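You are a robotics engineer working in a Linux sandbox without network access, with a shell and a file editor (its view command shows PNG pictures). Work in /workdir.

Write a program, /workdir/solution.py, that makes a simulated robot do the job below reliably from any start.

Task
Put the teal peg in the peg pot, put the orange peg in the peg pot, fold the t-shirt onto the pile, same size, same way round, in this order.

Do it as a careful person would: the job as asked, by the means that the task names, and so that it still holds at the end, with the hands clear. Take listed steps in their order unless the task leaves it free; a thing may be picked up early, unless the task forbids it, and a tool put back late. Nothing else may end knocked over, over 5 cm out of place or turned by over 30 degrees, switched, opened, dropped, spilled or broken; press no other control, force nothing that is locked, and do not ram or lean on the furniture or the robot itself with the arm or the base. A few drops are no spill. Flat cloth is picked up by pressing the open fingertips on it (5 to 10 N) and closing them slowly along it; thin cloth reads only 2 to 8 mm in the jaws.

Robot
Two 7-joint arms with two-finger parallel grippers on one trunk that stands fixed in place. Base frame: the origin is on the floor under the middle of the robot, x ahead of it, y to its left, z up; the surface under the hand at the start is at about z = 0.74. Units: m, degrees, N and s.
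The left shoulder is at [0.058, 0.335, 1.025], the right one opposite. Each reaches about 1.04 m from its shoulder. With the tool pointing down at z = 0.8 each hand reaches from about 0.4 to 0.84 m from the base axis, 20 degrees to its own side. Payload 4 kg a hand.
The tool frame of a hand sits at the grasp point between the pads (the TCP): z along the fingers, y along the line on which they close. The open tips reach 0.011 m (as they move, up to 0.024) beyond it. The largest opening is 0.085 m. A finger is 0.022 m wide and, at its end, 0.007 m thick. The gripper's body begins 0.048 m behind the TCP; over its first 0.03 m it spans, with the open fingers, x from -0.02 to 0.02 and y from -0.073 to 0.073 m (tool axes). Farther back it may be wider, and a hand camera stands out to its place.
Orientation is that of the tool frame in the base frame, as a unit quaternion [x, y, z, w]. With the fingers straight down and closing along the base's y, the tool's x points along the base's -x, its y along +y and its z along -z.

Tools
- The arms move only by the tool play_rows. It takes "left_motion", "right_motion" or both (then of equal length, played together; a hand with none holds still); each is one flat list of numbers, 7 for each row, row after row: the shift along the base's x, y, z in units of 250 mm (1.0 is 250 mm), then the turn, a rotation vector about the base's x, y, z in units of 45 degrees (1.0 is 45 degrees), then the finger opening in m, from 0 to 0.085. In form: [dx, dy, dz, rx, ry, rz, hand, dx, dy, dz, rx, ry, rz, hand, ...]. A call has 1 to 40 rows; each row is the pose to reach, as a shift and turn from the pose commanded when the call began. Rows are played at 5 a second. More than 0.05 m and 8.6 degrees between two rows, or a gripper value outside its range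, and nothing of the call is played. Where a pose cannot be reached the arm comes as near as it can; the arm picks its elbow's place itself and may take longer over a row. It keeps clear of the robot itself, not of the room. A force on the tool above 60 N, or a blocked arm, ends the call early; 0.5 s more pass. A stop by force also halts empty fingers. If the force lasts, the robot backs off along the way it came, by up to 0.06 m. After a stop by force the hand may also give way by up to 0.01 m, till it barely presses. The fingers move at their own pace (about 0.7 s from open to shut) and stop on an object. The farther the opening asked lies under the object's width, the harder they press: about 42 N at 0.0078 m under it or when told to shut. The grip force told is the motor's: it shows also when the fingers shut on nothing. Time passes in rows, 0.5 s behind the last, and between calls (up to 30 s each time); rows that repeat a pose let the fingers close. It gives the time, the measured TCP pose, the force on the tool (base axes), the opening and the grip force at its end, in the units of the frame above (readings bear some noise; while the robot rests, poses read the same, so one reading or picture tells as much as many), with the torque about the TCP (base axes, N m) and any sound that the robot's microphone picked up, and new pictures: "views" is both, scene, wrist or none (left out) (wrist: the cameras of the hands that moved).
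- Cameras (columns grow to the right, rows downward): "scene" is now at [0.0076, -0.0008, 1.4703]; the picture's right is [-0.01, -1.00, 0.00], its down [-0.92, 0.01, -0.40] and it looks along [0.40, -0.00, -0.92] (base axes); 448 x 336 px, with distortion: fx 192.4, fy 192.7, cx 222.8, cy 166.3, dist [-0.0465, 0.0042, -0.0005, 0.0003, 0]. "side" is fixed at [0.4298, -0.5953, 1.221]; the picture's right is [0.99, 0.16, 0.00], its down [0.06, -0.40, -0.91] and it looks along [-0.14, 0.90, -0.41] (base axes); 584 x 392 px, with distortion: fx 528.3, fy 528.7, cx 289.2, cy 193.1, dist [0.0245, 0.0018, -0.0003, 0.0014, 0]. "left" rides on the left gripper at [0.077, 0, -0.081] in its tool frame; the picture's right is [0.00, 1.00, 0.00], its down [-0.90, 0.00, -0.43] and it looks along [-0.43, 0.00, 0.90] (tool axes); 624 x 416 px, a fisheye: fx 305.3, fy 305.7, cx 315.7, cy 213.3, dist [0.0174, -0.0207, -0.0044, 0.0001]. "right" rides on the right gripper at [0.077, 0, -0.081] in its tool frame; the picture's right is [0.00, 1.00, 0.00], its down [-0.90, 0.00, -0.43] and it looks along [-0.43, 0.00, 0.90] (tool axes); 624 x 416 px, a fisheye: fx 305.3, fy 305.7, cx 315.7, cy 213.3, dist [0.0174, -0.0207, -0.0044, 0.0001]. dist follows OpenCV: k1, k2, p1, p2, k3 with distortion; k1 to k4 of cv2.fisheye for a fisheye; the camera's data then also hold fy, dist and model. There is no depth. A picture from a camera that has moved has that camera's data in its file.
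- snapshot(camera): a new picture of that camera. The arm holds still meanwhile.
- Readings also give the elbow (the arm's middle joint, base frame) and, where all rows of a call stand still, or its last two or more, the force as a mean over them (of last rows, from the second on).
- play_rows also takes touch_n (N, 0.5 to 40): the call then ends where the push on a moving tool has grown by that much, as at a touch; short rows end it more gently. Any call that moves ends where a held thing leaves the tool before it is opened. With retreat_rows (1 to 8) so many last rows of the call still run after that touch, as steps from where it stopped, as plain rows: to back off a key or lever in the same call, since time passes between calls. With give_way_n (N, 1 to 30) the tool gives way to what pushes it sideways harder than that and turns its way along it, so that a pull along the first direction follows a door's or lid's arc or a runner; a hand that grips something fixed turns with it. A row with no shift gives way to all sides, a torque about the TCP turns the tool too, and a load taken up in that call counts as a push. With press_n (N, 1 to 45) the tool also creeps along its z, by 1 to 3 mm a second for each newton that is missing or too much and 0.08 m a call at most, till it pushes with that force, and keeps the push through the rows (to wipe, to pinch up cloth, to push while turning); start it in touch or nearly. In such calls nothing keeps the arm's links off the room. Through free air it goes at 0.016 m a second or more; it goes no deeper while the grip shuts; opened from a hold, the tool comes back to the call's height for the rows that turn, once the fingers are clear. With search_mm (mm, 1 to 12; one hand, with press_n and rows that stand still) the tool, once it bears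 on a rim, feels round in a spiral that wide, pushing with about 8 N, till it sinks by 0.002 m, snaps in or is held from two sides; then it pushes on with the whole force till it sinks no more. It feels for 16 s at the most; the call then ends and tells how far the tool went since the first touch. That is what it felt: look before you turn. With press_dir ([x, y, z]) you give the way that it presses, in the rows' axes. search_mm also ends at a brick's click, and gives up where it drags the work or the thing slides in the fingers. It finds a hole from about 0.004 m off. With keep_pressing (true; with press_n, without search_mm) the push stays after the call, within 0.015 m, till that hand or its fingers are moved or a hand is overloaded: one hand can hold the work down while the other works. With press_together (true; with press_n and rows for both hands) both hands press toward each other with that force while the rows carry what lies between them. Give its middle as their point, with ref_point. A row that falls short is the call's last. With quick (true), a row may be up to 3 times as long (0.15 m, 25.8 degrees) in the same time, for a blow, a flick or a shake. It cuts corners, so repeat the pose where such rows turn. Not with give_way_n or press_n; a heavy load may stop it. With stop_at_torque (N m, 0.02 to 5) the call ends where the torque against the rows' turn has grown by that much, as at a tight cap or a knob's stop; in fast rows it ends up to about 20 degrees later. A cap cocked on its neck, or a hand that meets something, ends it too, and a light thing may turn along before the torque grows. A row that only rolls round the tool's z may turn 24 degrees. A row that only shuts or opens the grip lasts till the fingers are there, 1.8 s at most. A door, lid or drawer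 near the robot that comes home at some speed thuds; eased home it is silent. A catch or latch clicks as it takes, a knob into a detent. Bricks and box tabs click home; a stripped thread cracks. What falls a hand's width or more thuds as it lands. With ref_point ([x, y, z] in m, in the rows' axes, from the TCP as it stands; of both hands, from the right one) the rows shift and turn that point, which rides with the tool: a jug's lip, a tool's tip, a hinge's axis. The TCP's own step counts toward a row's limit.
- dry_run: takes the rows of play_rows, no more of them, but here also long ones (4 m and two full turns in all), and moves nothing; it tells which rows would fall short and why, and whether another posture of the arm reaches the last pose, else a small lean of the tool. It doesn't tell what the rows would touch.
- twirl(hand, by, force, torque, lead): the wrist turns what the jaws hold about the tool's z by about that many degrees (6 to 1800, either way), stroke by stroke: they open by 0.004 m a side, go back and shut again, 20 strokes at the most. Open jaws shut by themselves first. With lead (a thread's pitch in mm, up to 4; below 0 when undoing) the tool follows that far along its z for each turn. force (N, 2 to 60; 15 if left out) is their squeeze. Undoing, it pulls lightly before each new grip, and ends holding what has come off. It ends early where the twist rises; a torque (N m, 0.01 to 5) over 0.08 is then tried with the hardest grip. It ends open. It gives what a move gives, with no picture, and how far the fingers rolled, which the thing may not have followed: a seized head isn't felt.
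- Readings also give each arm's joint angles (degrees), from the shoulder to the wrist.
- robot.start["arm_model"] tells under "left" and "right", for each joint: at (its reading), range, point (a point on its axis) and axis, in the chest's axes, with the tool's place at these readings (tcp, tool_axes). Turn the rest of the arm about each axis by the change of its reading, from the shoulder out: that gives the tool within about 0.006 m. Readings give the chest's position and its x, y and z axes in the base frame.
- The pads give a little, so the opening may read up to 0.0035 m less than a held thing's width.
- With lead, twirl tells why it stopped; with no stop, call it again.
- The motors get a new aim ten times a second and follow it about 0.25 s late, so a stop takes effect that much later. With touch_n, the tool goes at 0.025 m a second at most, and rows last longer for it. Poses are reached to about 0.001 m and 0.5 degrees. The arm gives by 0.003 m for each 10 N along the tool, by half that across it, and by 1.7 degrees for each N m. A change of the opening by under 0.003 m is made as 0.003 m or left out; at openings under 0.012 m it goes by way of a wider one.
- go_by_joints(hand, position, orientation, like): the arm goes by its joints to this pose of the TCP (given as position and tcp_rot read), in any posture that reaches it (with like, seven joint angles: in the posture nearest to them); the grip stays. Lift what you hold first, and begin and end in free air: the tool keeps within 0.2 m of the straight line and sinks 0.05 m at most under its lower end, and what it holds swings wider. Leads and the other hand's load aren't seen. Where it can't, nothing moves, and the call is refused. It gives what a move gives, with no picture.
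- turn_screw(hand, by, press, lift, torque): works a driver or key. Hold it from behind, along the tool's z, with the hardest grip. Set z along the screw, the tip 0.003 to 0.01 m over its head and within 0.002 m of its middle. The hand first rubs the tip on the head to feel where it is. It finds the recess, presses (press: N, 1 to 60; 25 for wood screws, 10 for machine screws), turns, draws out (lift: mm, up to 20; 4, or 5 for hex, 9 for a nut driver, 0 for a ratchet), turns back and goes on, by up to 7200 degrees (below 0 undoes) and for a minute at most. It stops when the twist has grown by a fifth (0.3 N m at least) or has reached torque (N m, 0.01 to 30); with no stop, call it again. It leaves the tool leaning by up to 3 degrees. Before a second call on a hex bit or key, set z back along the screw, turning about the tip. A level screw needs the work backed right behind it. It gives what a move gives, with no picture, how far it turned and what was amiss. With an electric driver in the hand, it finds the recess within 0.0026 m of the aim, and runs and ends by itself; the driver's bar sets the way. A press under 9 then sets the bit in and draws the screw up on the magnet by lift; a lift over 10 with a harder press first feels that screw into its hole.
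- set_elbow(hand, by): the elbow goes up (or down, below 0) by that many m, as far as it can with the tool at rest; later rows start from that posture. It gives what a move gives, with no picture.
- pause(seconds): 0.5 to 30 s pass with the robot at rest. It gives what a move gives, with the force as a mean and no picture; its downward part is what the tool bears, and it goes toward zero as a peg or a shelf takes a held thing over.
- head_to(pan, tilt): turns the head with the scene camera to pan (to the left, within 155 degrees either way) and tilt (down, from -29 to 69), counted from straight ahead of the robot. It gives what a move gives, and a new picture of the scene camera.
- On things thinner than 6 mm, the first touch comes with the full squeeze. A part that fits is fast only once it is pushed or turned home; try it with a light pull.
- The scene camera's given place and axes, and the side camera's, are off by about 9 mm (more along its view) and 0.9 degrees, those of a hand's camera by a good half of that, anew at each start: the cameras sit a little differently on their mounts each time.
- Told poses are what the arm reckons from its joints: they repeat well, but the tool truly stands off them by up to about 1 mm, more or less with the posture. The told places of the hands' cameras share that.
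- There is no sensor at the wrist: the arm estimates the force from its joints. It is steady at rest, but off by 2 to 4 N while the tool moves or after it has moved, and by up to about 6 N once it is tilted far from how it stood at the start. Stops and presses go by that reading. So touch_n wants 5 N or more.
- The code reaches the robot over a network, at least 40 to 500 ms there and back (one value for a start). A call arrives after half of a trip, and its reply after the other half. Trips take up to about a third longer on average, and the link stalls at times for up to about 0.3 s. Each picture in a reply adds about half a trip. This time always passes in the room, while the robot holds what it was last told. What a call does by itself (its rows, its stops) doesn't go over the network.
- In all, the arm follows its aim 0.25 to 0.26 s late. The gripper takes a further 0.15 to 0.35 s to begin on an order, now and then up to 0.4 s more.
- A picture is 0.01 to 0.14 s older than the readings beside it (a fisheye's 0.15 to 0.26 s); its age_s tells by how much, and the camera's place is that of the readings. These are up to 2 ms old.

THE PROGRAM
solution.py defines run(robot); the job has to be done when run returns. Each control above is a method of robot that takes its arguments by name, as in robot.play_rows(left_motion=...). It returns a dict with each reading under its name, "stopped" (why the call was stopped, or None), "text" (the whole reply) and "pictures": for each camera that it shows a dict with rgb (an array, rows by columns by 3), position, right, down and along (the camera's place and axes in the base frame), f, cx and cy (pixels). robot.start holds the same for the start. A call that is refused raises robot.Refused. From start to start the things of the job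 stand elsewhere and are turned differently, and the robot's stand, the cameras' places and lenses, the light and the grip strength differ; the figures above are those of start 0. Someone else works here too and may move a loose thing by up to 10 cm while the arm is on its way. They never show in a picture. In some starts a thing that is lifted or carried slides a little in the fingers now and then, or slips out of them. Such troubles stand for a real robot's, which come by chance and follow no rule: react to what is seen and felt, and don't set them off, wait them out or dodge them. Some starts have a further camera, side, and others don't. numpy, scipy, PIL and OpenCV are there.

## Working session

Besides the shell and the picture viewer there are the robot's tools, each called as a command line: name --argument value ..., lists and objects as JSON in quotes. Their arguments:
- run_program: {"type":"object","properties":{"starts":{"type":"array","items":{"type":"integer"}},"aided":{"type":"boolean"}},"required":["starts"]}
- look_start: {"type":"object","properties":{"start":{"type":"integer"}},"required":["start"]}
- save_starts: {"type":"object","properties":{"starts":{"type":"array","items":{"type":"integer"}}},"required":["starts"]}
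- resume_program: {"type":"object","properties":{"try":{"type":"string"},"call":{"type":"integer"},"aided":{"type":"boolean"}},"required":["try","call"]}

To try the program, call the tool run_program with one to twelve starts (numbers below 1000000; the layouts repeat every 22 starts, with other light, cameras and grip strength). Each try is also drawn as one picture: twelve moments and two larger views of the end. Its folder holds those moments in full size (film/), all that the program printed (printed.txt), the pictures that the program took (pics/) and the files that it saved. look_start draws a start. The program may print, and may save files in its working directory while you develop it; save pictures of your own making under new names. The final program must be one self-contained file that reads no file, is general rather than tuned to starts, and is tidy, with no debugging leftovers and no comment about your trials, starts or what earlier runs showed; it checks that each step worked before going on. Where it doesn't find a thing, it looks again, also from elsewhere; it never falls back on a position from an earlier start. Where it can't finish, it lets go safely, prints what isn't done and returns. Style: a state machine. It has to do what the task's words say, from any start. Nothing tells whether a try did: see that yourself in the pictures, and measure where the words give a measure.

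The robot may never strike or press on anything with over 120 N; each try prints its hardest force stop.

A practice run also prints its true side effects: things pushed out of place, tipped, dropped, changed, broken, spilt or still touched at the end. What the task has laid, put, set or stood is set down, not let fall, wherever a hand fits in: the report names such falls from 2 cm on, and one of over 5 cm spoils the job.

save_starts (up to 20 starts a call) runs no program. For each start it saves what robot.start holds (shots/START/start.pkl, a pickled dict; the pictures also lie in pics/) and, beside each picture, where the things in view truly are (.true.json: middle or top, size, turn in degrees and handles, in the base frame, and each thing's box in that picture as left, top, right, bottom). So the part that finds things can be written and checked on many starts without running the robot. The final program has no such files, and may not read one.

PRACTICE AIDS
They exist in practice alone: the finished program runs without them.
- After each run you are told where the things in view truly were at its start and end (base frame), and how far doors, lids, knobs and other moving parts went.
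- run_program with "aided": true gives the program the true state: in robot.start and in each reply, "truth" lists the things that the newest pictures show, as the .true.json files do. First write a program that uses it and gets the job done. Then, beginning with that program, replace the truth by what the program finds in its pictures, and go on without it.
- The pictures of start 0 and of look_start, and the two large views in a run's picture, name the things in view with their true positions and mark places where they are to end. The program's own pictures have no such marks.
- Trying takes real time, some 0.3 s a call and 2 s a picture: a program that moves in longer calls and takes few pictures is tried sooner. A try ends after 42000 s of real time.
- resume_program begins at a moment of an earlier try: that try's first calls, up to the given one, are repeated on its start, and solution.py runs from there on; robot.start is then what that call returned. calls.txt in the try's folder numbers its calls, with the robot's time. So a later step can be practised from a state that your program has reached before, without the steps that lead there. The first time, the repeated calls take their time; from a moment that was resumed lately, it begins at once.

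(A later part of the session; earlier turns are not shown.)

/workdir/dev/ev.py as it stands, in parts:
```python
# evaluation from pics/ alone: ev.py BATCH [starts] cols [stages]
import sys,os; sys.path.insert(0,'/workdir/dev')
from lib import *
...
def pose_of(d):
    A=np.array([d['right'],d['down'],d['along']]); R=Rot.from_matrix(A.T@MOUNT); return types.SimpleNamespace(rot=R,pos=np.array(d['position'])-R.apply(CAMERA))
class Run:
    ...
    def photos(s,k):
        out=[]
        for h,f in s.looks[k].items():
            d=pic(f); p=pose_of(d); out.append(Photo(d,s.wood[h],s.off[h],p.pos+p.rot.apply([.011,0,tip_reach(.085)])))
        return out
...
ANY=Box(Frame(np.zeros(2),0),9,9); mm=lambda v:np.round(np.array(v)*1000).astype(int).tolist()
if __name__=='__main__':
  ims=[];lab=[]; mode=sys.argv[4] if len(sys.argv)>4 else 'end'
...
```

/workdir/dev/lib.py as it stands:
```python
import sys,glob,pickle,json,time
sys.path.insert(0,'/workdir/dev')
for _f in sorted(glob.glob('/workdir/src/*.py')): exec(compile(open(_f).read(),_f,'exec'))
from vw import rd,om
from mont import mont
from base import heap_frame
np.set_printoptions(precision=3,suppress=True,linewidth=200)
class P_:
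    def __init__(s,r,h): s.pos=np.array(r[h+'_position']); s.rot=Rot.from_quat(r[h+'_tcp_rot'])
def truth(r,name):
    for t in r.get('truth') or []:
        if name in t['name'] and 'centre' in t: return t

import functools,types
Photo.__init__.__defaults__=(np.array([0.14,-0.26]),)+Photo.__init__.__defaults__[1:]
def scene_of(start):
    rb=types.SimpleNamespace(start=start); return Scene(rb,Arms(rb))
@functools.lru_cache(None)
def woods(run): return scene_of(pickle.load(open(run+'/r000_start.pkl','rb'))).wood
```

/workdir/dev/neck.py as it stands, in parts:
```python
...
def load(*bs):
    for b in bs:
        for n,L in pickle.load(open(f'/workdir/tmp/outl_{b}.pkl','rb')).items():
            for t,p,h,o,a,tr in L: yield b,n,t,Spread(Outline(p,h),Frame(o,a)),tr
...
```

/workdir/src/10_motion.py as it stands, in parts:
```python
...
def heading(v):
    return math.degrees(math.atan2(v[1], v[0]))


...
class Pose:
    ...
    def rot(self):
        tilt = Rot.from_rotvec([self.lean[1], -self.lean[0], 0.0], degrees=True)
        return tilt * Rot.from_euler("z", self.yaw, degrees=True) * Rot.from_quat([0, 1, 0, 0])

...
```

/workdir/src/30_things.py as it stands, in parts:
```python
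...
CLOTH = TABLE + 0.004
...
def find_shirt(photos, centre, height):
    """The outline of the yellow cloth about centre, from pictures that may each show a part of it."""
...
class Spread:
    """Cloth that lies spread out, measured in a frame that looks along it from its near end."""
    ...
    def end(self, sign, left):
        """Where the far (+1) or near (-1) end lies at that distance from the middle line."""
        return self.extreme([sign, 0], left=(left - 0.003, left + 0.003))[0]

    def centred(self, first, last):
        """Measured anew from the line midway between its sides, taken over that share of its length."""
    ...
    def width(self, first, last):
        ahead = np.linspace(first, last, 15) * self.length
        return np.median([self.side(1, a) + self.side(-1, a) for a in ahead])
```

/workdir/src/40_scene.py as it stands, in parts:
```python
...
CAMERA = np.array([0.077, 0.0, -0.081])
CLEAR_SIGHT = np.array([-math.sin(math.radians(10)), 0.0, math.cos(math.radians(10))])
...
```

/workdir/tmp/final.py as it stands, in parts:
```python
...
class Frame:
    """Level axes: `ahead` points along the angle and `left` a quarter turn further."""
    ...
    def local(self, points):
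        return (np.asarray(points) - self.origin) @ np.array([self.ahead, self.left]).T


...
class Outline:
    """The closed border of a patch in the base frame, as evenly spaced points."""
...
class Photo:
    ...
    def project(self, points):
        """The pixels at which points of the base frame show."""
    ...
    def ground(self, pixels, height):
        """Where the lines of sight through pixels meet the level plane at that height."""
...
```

View /workdir/tmp/a.png

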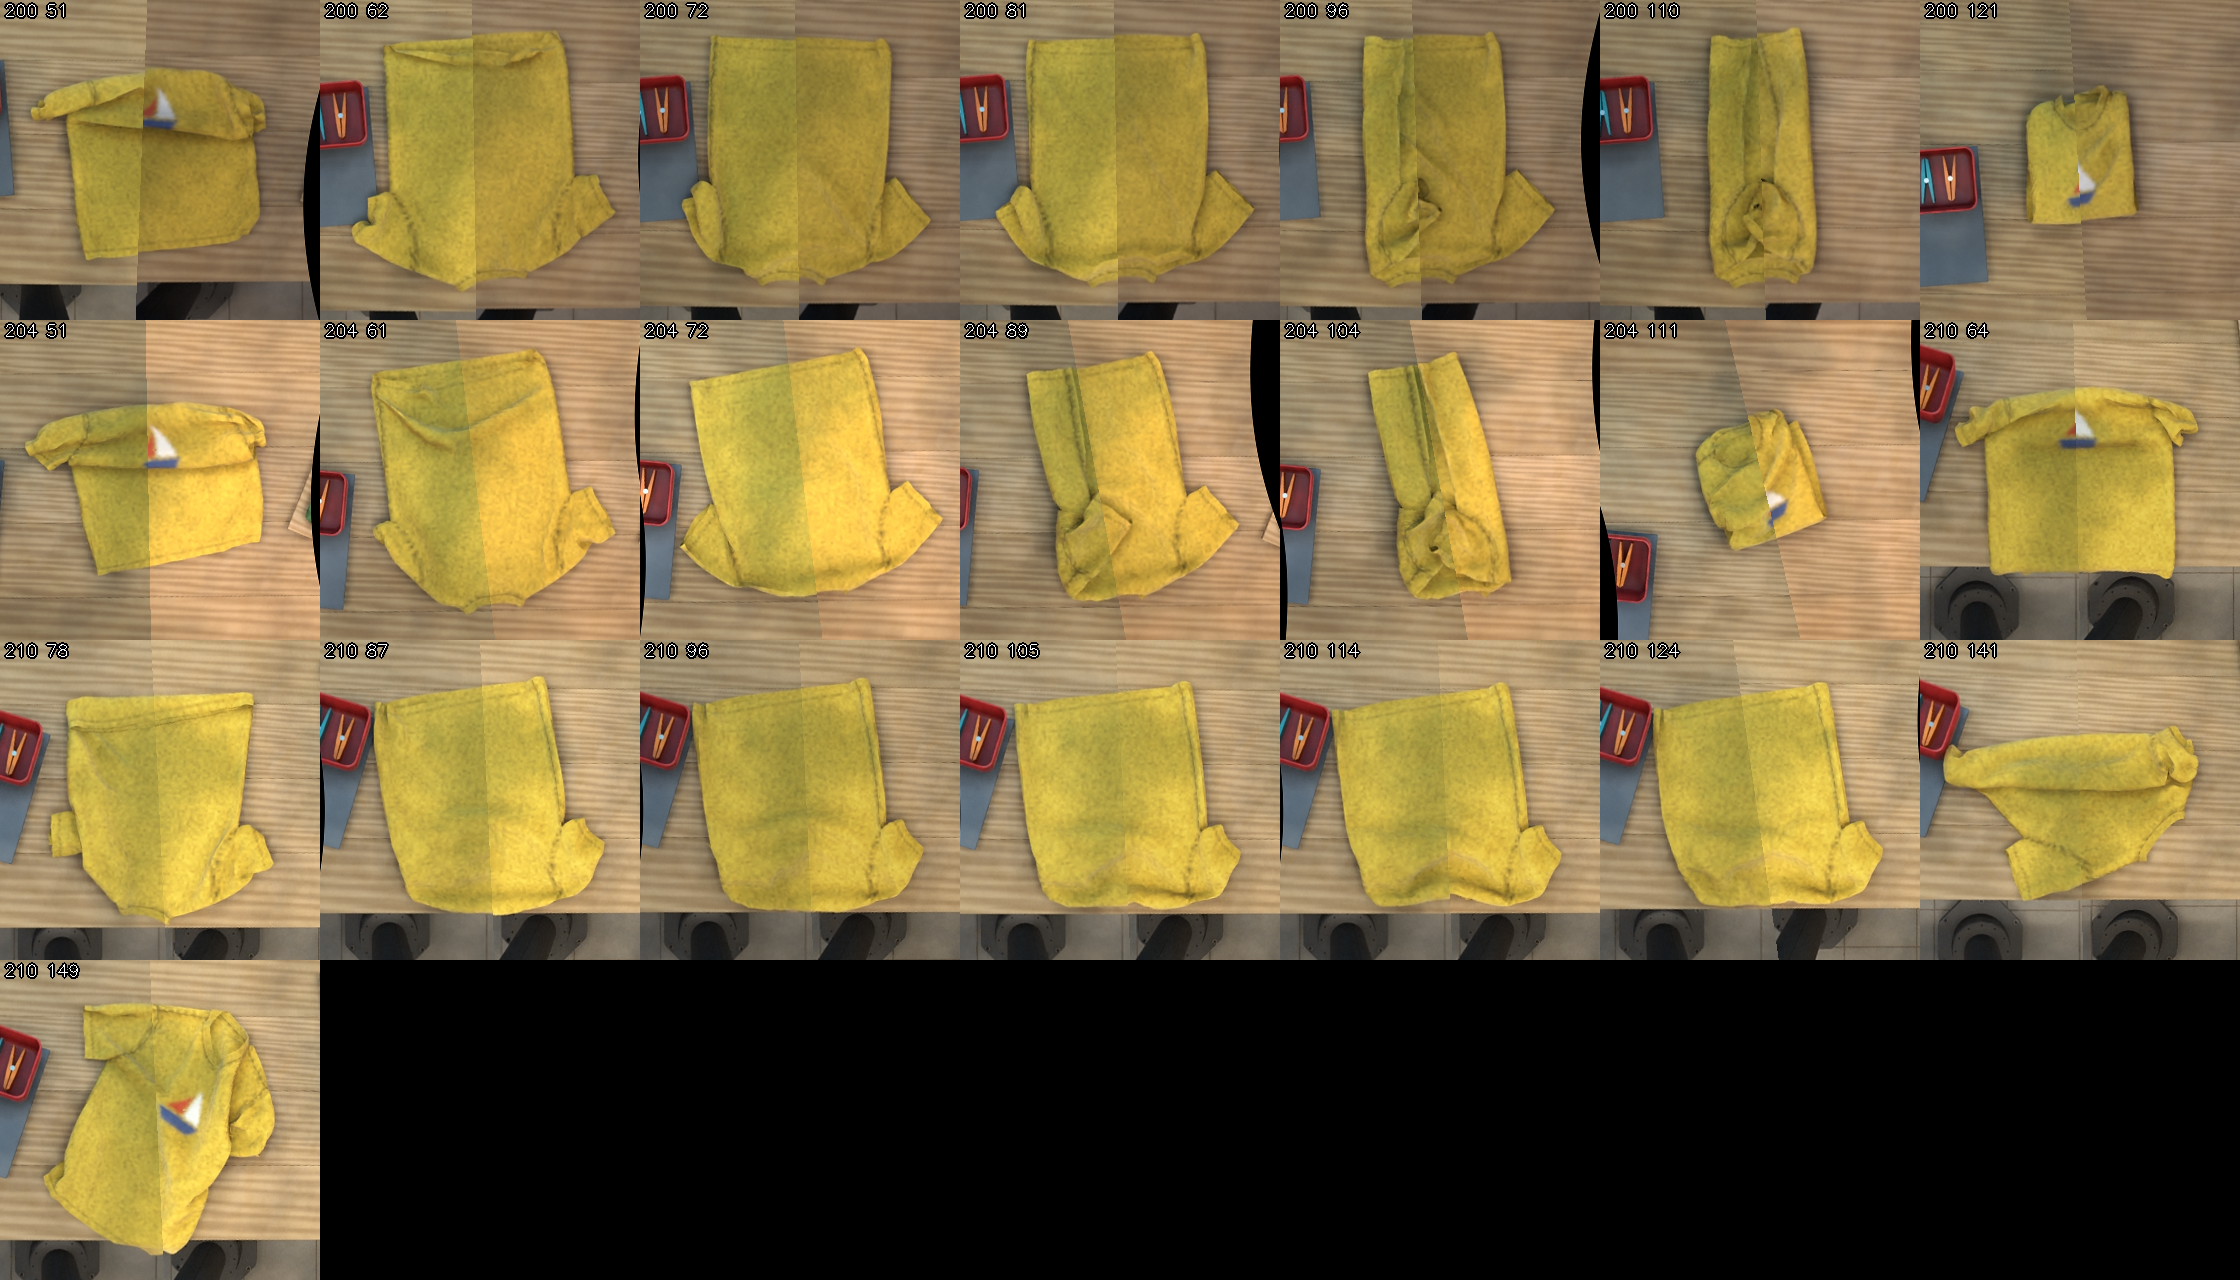

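```bash
cd /workdir; cat > dev/collect.py <<'E'
# caches the outlines of all two-handed looks: tmp/outl.pkl {(batch,start):[(k,points,handframe angle)]}
import sys,os; sys.path.insert(0,'/workdir/dev')
from ev import *
from multiprocessing import Pool
F='/workdir/tmp/outl.pkl'
def one(key):
    R=Run(*key); out=[]
    for k in [k for k in R.looks if k and len(R.looks[k])==2]:
        phs=R.photos(k); g=[p.ground([p.project(pose_of(p.data).pos+pose_of(p.data).rot.apply(CAMERA+.36*CLEAR_SIGHT))],CLOTH)[0] for p in phs]
        o=find_shirt(phs,np.mean(g,0),CLOTH)
        if o: out.append((k,o.points,heading(g[0]-g[1])-90,np.mean(g,0)))
    return key,out
if __name__=='__main__':
    D=pickle.load(open(F,'rb')) if os.path.exists(F) else {}
    keys=[(b,int(d.split('start')[-1])) for b in sys.argv[1].split(',') for d in sorted(glob.glob(f'/workdir/runs/{b}_start*'))]
    with Pool(2) as p: D.update(dict(p.map(one,[k for k in keys if k not in D])))
    pickle.dump(D,open(F,'wb'))
E
time python dev/collect.py 013,014,016,017; cat > dev/flat.py <<'E'
import sys,os; sys.path.insert(0,'/workdir/dev')
from ev import *
D=pickle.load(open('/workdir/tmp/outl.pkl','rb'))
def sp(e): return Spread(Outline(e[1],np.zeros(len(e[1]))),Frame(e[3],e[2]))
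def neck2(self):
    lefts = np.arange(-0.11, 0.11, 0.002); ends = [self.end(-1, left) for left in lefts]; probes = np.array([0.022, 0.041, 0.045, 0.049, 0.066])
    def so(middle):
        corners = []
        for sign in (1, -1):
            inside, *corner, outside = np.interp(middle + sign * probes, lefts, ends); corners.append((inside + outside) / 2 - min(corner))
        return (min(corners) + np.mean(corners)) / 2
    m=max(np.arange(-0.04, 0.04, 0.001), key=so); return m,so(m)
if __name__=='__main__':
  for key,L in D.items():
    if key[0] not in sys.argv[1]: continue
    o=f'{key[0][1:]}/{key[1]}'
    for e in L[1:]:
        s=sp(e)
        if s.length<.33 or s.width(.52,.92)<.28: continue
        s=s.centred(.52,.92); m,q=neck2(s)
        o+=f" | L{s.length*1e3:.0f} n{m*1e3:.0f} q{q*1e3:.0f} sh{mm([s.end(-1,m+.115),s.end(-1,m-.115)])} sl{mm([s.local[:,1].max(),-s.local[:,1].min()])}".replace(', ',',')
    print(o)
E
python dev/flat.py 013,014,016,017
```

```text
13/104 | L460 n-19 q12 sh[31,69] sl[184,205] | L439 n-18 q9 sh[17,41] sl[206,226]
13/79 | L446 n-6 q10 sh[30,61] sl[238,189] | L440 n-16 q10 sh[21,44] sl[234,209]
13/82 | L442 n20 q11 sh[57,37] sl[215,208] | L422 n3 q9 sh[23,21] sl[189,232]
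13/84 | L446 n8 q10 sh[53,36] sl[203,223] | L434 n6 q10 sh[47,27] sl[232,233]
13/88 | L431 n-4 q9 sh[26,42] sl[239,220] | L438 n-2 q9 sh[28,40] sl[243,199]
13/90 | L443 n-8 q10 sh[41,46] sl[206,218] | L418 n-8 q8 sh[25,33] sl[225,213]
13/92 | L445 n-7 q10 sh[34,37] sl[235,236] | L436 n-7 q7 sh[39,36] sl[213,207]
13/94 | L442 n8 q8 sh[30,33] sl[249,217] | L434 n0 q9 sh[32,30] sl[244,190]
13/95 | L445 n-2 q7 sh[36,38] sl[170,228] | L424 n0 q10 sh[37,22] sl[219,227]
13/97 | L448 n9 q10 sh[42,33] sl[238,215] | L431 n-6 q7 sh[37,35] sl[193,233]
13/98 | L440 n8 q8 sh[37,28] sl[209,223] | L436 n11 q7 sh[38,26] sl[247,226]
13/99 | L446 n-8 q9 sh[31,36] sl[209,233] | L446 n-2 q11 sh[46,36] sl[227,213]
14/100 | L433 n-3 q13 sh[35,45] sl[241,225] | L442 n1 q10 sh[37,33] sl[195,209]
14/103 | L444 n10 q11 sh[48,41] sl[226,209] | L426 n-7 q10 sh[21,34] sl[213,234]
14/105 | L442 n-1 q9 sh[37,31] sl[219,234] | L426 n-4 q9 sh[27,21] sl[224,245]
14/106 | L444 n-10 q9 sh[26,36] sl[239,222] | L431 n-3 q7 sh[29,32] sl[213,207]
14/107 | L444 n-8 q10 sh[25,38] sl[241,207] | L440 n1 q11 sh[34,35] sl[229,222]
14/108 | L451 n-4 q9 sh[59,40] sl[219,217] | L436 n-9 q9 sh[29,31] sl[220,240]
14/110 | L446 n-7 q11 sh[28,39] sl[194,234] | L432 n-6 q8 sh[25,32] sl[215,214]
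14/121 | L445 n7 q9 sh[34,29] sl[244,228] | L435 n2 q9 sh[37,28] sl[241,239]
14/122 | L449 n15 q9 sh[47,30] sl[233,218] | L434 n7 q8 sh[34,28] sl[244,218]
14/87 | L442 n10 q11 sh[36,34] sl[209,221] | L436 n0 q12 sh[32,32] sl[237,209]
14/97 | L428 n19 q10 sh[48,29] sl[226,227] | L433 n-7 q9 sh[25,31] sl[204,225]
14/99 | L446 n2 q12 sh[34,36] sl[241,229] | L441 n-9 q11 sh[38,39] sl[233,240]
16/100 | L447 n8 q9 sh[36,34] sl[220,217] | L443 n-6 q12 sh[36,43] sl[203,203]
16/81 | L445 n-2 q7 sh[32,30] sl[238,248] | L436 n-18 q7 sh[28,40] sl[218,250]
16/84 | L454 n19 q9 sh[56,38] sl[225,202] | L436 n2 q10 sh[35,37] sl[233,228]
16/88 | L441 n-2 q9 sh[32,37] sl[232,222] | L436 n7 q10 sh[36,29] sl[243,225]
16/89 | L447 n4 q12 sh[42,40] sl[195,216] | L435 n-1 q9 sh[32,35] sl[214,223]
16/90 | L444 n4 q11 sh[48,39] sl[214,196] | L437 n-8 q8 sh[21,37] sl[209,210]
16/91 | L450 n-6 q11 sh[33,42] sl[231,213] | L436 n-9 q11 sh[23,36] sl[237,236]
16/92 | L440 n-1 q4 sh[47,31] sl[211,228] | L440 n-2 q8 sh[41,34] sl[188,239]
16/94 | L445 n-4 q9 sh[38,43] sl[184,226] | L428 n2 q10 sh[32,32] sl[225,215]
16/96 | L424 n6 q10 sh[44,32] sl[205,217] | L428 n-8 q10 sh[29,28] sl[235,236]
16/98 | L445 n-6 q9 sh[32,38] sl[233,240] | L437 n0 q8 sh[35,32] sl[214,244]
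16/99 | L442 n0 q10 sh[34,34] sl[236,243] | L437 n-3 q10 sh[35,35] sl[243,245]
17/200 | L445 n-7 q7 sh[24,43] sl[235,228] | L442 n1 q12 sh[32,33] sl[199,236] | L442 n-1 q12 sh[32,36] sl[217,233]
17/201 | L432 n5 q7 sh[34,36] sl[237,215] | L442 n-5 q9 sh[36,39] sl[223,240]
17/202 | L449 n10 q11 sh[50,28] sl[204,224] | L428 n11 q8 sh[38,20] sl[198,238] | L423 n11 q9 sh[30,17] sl[207,234]
17/203 | L442 n-4 q10 sh[30,37] sl[230,223] | L438 n-9 q7 sh[33,38] sl[217,209] | L438 n3 q8 sh[36,31] sl[240,223]
17/204 | L449 n10 q11 sh[54,32] sl[195,223] | L422 n-8 q4 sh[36,23] sl[224,237]
17/205 | L454 n-10 q11 sh[33,43] sl[224,242] | L442 n4 q11 sh[33,31] sl[233,217]
17/206 | L445 n-6 q6 sh[31,34] sl[236,231] | L438 n1 q8 sh[31,29] sl[205,236]
17/207 | L444 n-2 q9 sh[34,34] sl[202,219] | L432 n-1 q7 sh[30,23] sl[192,229] | L431 n6 q9 sh[32,20] sl[205,228]
17/208 | L448 n-6 q10 sh[35,54] sl[236,215] | L435 n-25 q11 sh[25,44] sl[191,230] | L434 n-8 q9 sh[29,36] sl[210,230]
17/209 | L419 n-12 q7 sh[26,39] sl[240,218] | L438 n-3 q12 sh[35,36] sl[197,228] | L431 n-11 q8 sh[27,37] sl[213,196] | L429 n-12 q9 sh[24,35] sl[218,202]
17/210 | L415 n9 q12 sh[110,34] sl[181,214] | L407 n17 q3 sh[48,5] sl[160,213] | L403 n-31 q2 sh[21,12] sl[160,213] | L396 n-25 q3 sh[22,9] sl[161,207] | L393 n25 q3 sh[52,2] sl[161,208] | L390 n-38 q3 sh[19,8] sl[163,215] | L440 n33 q5 sh[34,149] sl[241,169]
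17/211 | L445 n0 q10 sh[36,35] sl[234,242] | L437 n-4 q7 sh[38,37] sl[207,246]
real	0m56.552s
user	1m36.856s
sys	0m6.800s
```

```bash
cd /workdir; ls; wc -l src/*.py; cat src/00_head.py src/10_motion.py
```

```text
dev
old
pics
runs
shots
solution.py
src
start0
tmp
   23 src/00_head.py
  260 src/10_motion.py
  220 src/20_vision.py
  175 src/30_things.py
  179 src/40_scene.py
  186 src/50_handling.py
  141 src/55_folding.py
  111 src/57_stacking.py
  179 src/60_job.py
 1474 total
"""Puts the teal and the orange peg into the peg pot, then folds the t-shirt onto the pile.

The job is a state machine (see Job). Each state looks, acts, checks what came of it and
names the state to go on with. Lengths are in m and angles in degrees, in the base frame.
"""
import math
from collections import Counter
from contextlib import suppress
from dataclasses import dataclass, replace
from itertools import product

import cv2
import numpy as np
from scipy import ndimage, stats
from scipy.spatial.transform import Rotation as Rot


class Stuck(Exception):
    """The job can't go on; the text tells why."""


class Slipped(Exception):
    """A hand missed the cloth or lost it."""


# ---------------------------------------------------------------- motion

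HANDS = ("left", "right")
SIDE = {"left": 1.0, "right": -1.0}
OTHER = {"left": "right", "right": "left"}
UPPER_ARM, FOREARM, HAND_LENGTH = 0.4207, 0.3144, 0.3095
WRIST_REACH, WRIST_ROLL = 0.712, 135
FINGER_WIDTH, FINGER_THICKNESS = 0.022, 0.007
OPEN = 0.085
UP = np.array([0.0, 0.0, 1.0])
UPRIGHT = np.zeros(2)


def unit(degrees):
    return np.array([math.cos(math.radians(degrees)), math.sin(math.radians(degrees))])


def heading(v):
    return math.degrees(math.atan2(v[1], v[0]))


def wrap(angle, period=360.0):
    return (angle + period / 2) % period - period / 2


def at(xy, z):
    return np.array([xy[0], xy[1], z], float)


def both(make):
    return {hand: make(hand) for hand in HANDS}


def tip_reach(opening):
    """How far the fingertips stand out beyond the TCP; the fingers swing on links."""
    return math.sqrt(0.0575 ** 2 - (opening / 2 - 0.0055) ** 2) - 0.033


TIPS = UP * tip_reach(0.0)


@dataclass(frozen=True, eq=False)
class Pose:
    """A tool pose. The fingers point down, then lean by |lean| degrees toward `lean`.

    yaw turns the tool about the vertical: the camera sits toward yaw + 180 degrees
    and the jaws close along yaw + 90 degrees. It is not wrapped, as the wrist isn't endless.
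    """
    pos: np.ndarray
    yaw: float
    lean: np.ndarray
    grip: float

    @classmethod
    def bringing(cls, carried, point, yaw, lean, grip):
        """The pose that brings `carried`, a point of the tool frame, to `point`."""
        pose = cls(np.array(point, float), yaw, np.array(lean, float), grip)
        return pose.moved(-pose.rot.apply(carried))

    @property
    def rot(self):
        tilt = Rot.from_rotvec([self.lean[1], -self.lean[0], 0.0], degrees=True)
        return tilt * Rot.from_euler("z", self.yaw, degrees=True) * Rot.from_quat([0, 1, 0, 0])

    @property
    def fingers(self):
        return self.rot.apply(UP)

    @property
    def tips(self):
        return self.pos + self.rot.apply(TIPS)

    def but(self, **changes):
        return replace(self, **changes)

    def moved(self, shift):
        return replace(self, pos=self.pos + shift)

    def toward(self, other, t):
        return Pose(self.pos + (other.pos - self.pos) * t, self.yaw + (other.yaw - self.yaw) * t,
                    self.lean + (other.lean - self.lean) * t, self.grip + (other.grip - self.grip) * t)


class Arms:
    """Moves the hands through poses and keeps track of what they were told."""

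    REST = np.array([0.35, 0.52, 1.06])
    REST_JOINTS = [-32.0, 6.0, 0.0, 98.0, 0.0, 76.0, 0.0]

    def __init__(self, robot):
        self.robot = robot
        self.reading = robot.start
        chest = np.array(robot.start["chest position"])
        self.shoulder = both(lambda hand: chest + robot.start["arm_model"][hand]["point"][1])
        self.pose = both(self.guessed)
        self.pose = both(self.measured)

    def joints(self, hand):
        return self.reading[hand + "_joint angles"]

    def width(self, hand):
        return self.reading[hand + "_gripper_width"]

    def push(self, hand):
        """How hard the hand bears down."""
        return self.reading[hand + "_wrist_force"][2]

    def is_shut(self, hand):
        return self.pose[hand].grip == 0

    def guessed(self, hand):
        """A first pose, whose yaw tells by the wrist's joint which way round the wrist is wound."""
        pos = np.array(self.reading[hand + "_position"])
        return Pose(pos, self.easy_yaw(hand, pos) - SIDE[hand] * self.joints(hand)[6], UPRIGHT, OPEN)

    def measured(self, hand):
        rot = Rot.from_quat(self.reading[hand + "_tcp_rot"])
        fingers = rot.apply(UP)
        lean = unit(heading(fingers)) * math.degrees(math.acos(np.clip(-fingers[2], -1, 1)))
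        upright = Rot.from_rotvec([-lean[1], lean[0], 0.0], degrees=True) * rot
        told = self.pose[hand]
        yaw = told.yaw + wrap(heading(upright.apply([-1, 0, 0])) - told.yaw)
        return Pose(np.array(self.reading[hand + "_position"]), yaw, lean, told.grip)

    def nearest(self, point):
        return min(HANDS, key=lambda hand: np.linalg.norm(point[:2] - self.shoulder[hand][:2]))

    def bearing(self, hand, point):
        return heading(np.asarray(point)[:2] - self.shoulder[hand][:2])

    def easy_yaw(self, hand, point):
        """The yaw that has the wrist in the middle of its roll."""
        return 180 + self.bearing(hand, point)

    def yaw_closing(self, hand, point, closing, like=None):
        """A yaw within the wrist's roll whose jaws close along that heading, as near to `like` as can be."""
        easy = self.easy_yaw(hand, point)
        nearest = easy + wrap(closing - 90 - easy, 180)
        yaws = [yaw for yaw in (nearest, nearest - 180, nearest + 180) if abs(yaw - easy) <= WRIST_ROLL]
        return min(yaws, key=lambda yaw: abs(yaw - (easy if like is None else like)))

    def reaches(self, hand, pose):
        """Whether the wrist is within the arm's span and need not bend past its stop."""
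        wrist = pose.pos - HAND_LENGTH * pose.fingers - self.shoulder[hand]
        span = np.linalg.norm(wrist)
        if not 0.28 < span <= WRIST_REACH:
            return False
        crook = math.acos((FOREARM ** 2 + span ** 2 - UPPER_ARM ** 2) / (2 * FOREARM * span))
        slope = math.asin(wrist[2] / span) - crook
        forearm = at(unit(heading(wrist)) * math.cos(slope), math.sin(slope))
        return forearm @ pose.fingers > math.cos(math.radians(100))

    def reaching(self, hand, point, yaw, grip, lean=UPRIGHT, carried=TIPS):
        """The pose with the fingertips at point, leaning along the arm as far as the reach asks."""
        out, easy = unit(self.bearing(hand, point)), self.easy_yaw(hand, point)
        yaw = np.clip(yaw, easy - WRIST_ROLL, easy + WRIST_ROLL)
        for extra in sorted(range(-30, 80, 2), key=abs):
            pose = Pose.bringing(carried, point, yaw, lean + out * extra, grip)
            if self.reaches(hand, pose):
                return pose
        raise Stuck(f"the {hand} hand can't reach {np.round(point, 2)}")

    def raised(self, height, poses):
        """These poses, that much higher."""
        return {hand: self.reaching(hand, pose.tips + UP * height, pose.yaw, pose.grip, pose.lean)
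                for hand, pose in poses.items()}

    def rising(self, hands, level):
        """The way straight up from where these hands are, toward that level."""
        return {hand: self.raised(np.clip(level - self.pose[hand].pos[2], 0, 0.12), {hand: self.pose[hand]})[hand]
                for hand in hands}

    def standing(self, hand, point, yaw, opening, lean=UPRIGHT):
        """The pose with both open fingertips on the level of point.

        It leans across the jaws only, and turns from yaw where the reach asks for more than that.
        """
        slack = self.easy_yaw(hand, point) - yaw
        for turn in range(0, WRIST_ROLL + 1, 5):
            turned = yaw + np.clip(slack, -turn, turn)
            for tilt in sorted(range(-46 - turn // 4, 35, 2), key=lambda tilt: abs(tilt - lean @ unit(turned))):
                corner = UP * FINGER_WIDTH / 2 * abs(math.sin(math.radians(tilt)))
                pose = Pose.bringing(UP * tip_reach(opening), point + corner, turned, unit(turned) * tilt, opening)
                if self.reaches(hand, pose):
                    return pose
        raise Stuck(f"the {hand} hand can't reach {np.round(point, 2)}")

    def resting(self, hand):
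        pos = self.REST * [1, SIDE[hand], 1]
        return Pose(pos, self.easy_yaw(hand, pos), UPRIGHT, 0.0 if self.is_shut(hand) else OPEN)

    def rest(self, *hands):
        """Draws hands up and aside, and brings their arms into the posture with the elbow up."""
        for hand in hands:
            if self.wound_up(hand) and self.pose[hand].pos[2] > 0.95:
                self.unwind(hand)
        self.move(self.rising(hands, 1.0), {hand: self.resting(hand) for hand in hands})
        for hand in hands:
            if self.wound_up(hand):
                self.unwind(hand)

    def make_way_for(self, hand):
        if np.linalg.norm(self.pose[OTHER[hand]].pos - self.resting(OTHER[hand]).pos) > 0.02:
            self.rest(OTHER[hand])

    def wound_up(self, hand):
        """Whether the upper arm or the wrist has rolled far from its middle."""
        return abs(self.joints(hand)[2]) > 45 or abs(self.joints(hand)[6]) > 125

    def unwind(self, hand):
        pose = self.resting(hand)
        try:
            self.reading = self.robot.go_by_joints(hand=hand, position=pose.pos.tolist(),
                                                   orientation=pose.rot.as_quat().tolist(), like=self.REST_JOINTS)
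        except self.robot.Refused:
            return
        self.pose[hand] = pose.but(grip=self.pose[hand].grip)
        self.pose[hand] = self.measured(hand)

    def move(self, *stations, step=0.045, views=None, **options):
        """Goes through stations ({hand: Pose}, optionally with "step") and tells whether it got to the last."""
        hands = [hand for hand in HANDS if any(hand in station for station in stations)]
        now = {hand: self.pose[hand] for hand in hands}
        path = []
        for station in stations:
            goal = {hand: station.get(hand, now[hand]) for hand in hands}
            count = max(self.rows_between(now[hand], goal[hand], station.get("step", step)) for hand in hands)
            path += [{hand: now[hand].toward(goal[hand], k / count) for hand in hands} for k in range(1, count + 1)]
            now = goal
        for first in range(0, len(path), 40):
            if views and first + 40 >= len(path):
                options["views"] = views
            if not self.play(path[first:first + 40], dict(options)):
                return False
        return True

    @staticmethod
    def rows_between(a, b, step):
        turn = math.hypot(np.linalg.norm(b.lean - a.lean), b.yaw - a.yaw) + np.linalg.norm(b.lean - a.lean) * 0.4
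        return max(1, math.ceil(np.linalg.norm(b.pos - a.pos) / step), math.ceil(turn / 8.2))

    def play(self, path, options):
        for hand in path[0]:
            origin, rows = self.pose[hand], []
            back = origin.rot.inv()
            for station in path:
                pose = station[hand]
                rows += [*((pose.pos - origin.pos) / 0.25), *((pose.rot * back).as_rotvec(degrees=True) / 45),
                         min(max(pose.grip, 0.0), OPEN)]
            options[hand + "_motion"] = [round(float(value), 6) for value in rows]
        self.reading = self.robot.play_rows(**options)
        self.pose.update(path[-1])
        arrived = not self.reading["stopped"] and "out of reach" not in self.reading["text"] and all(
            np.linalg.norm(pose.pos - self.reading[hand + "_position"]) < 0.015 for hand, pose in path[-1].items())
        if not arrived:
            for hand in path[-1]:
                self.pose[hand] = self.measured(hand)
        return arrived
```

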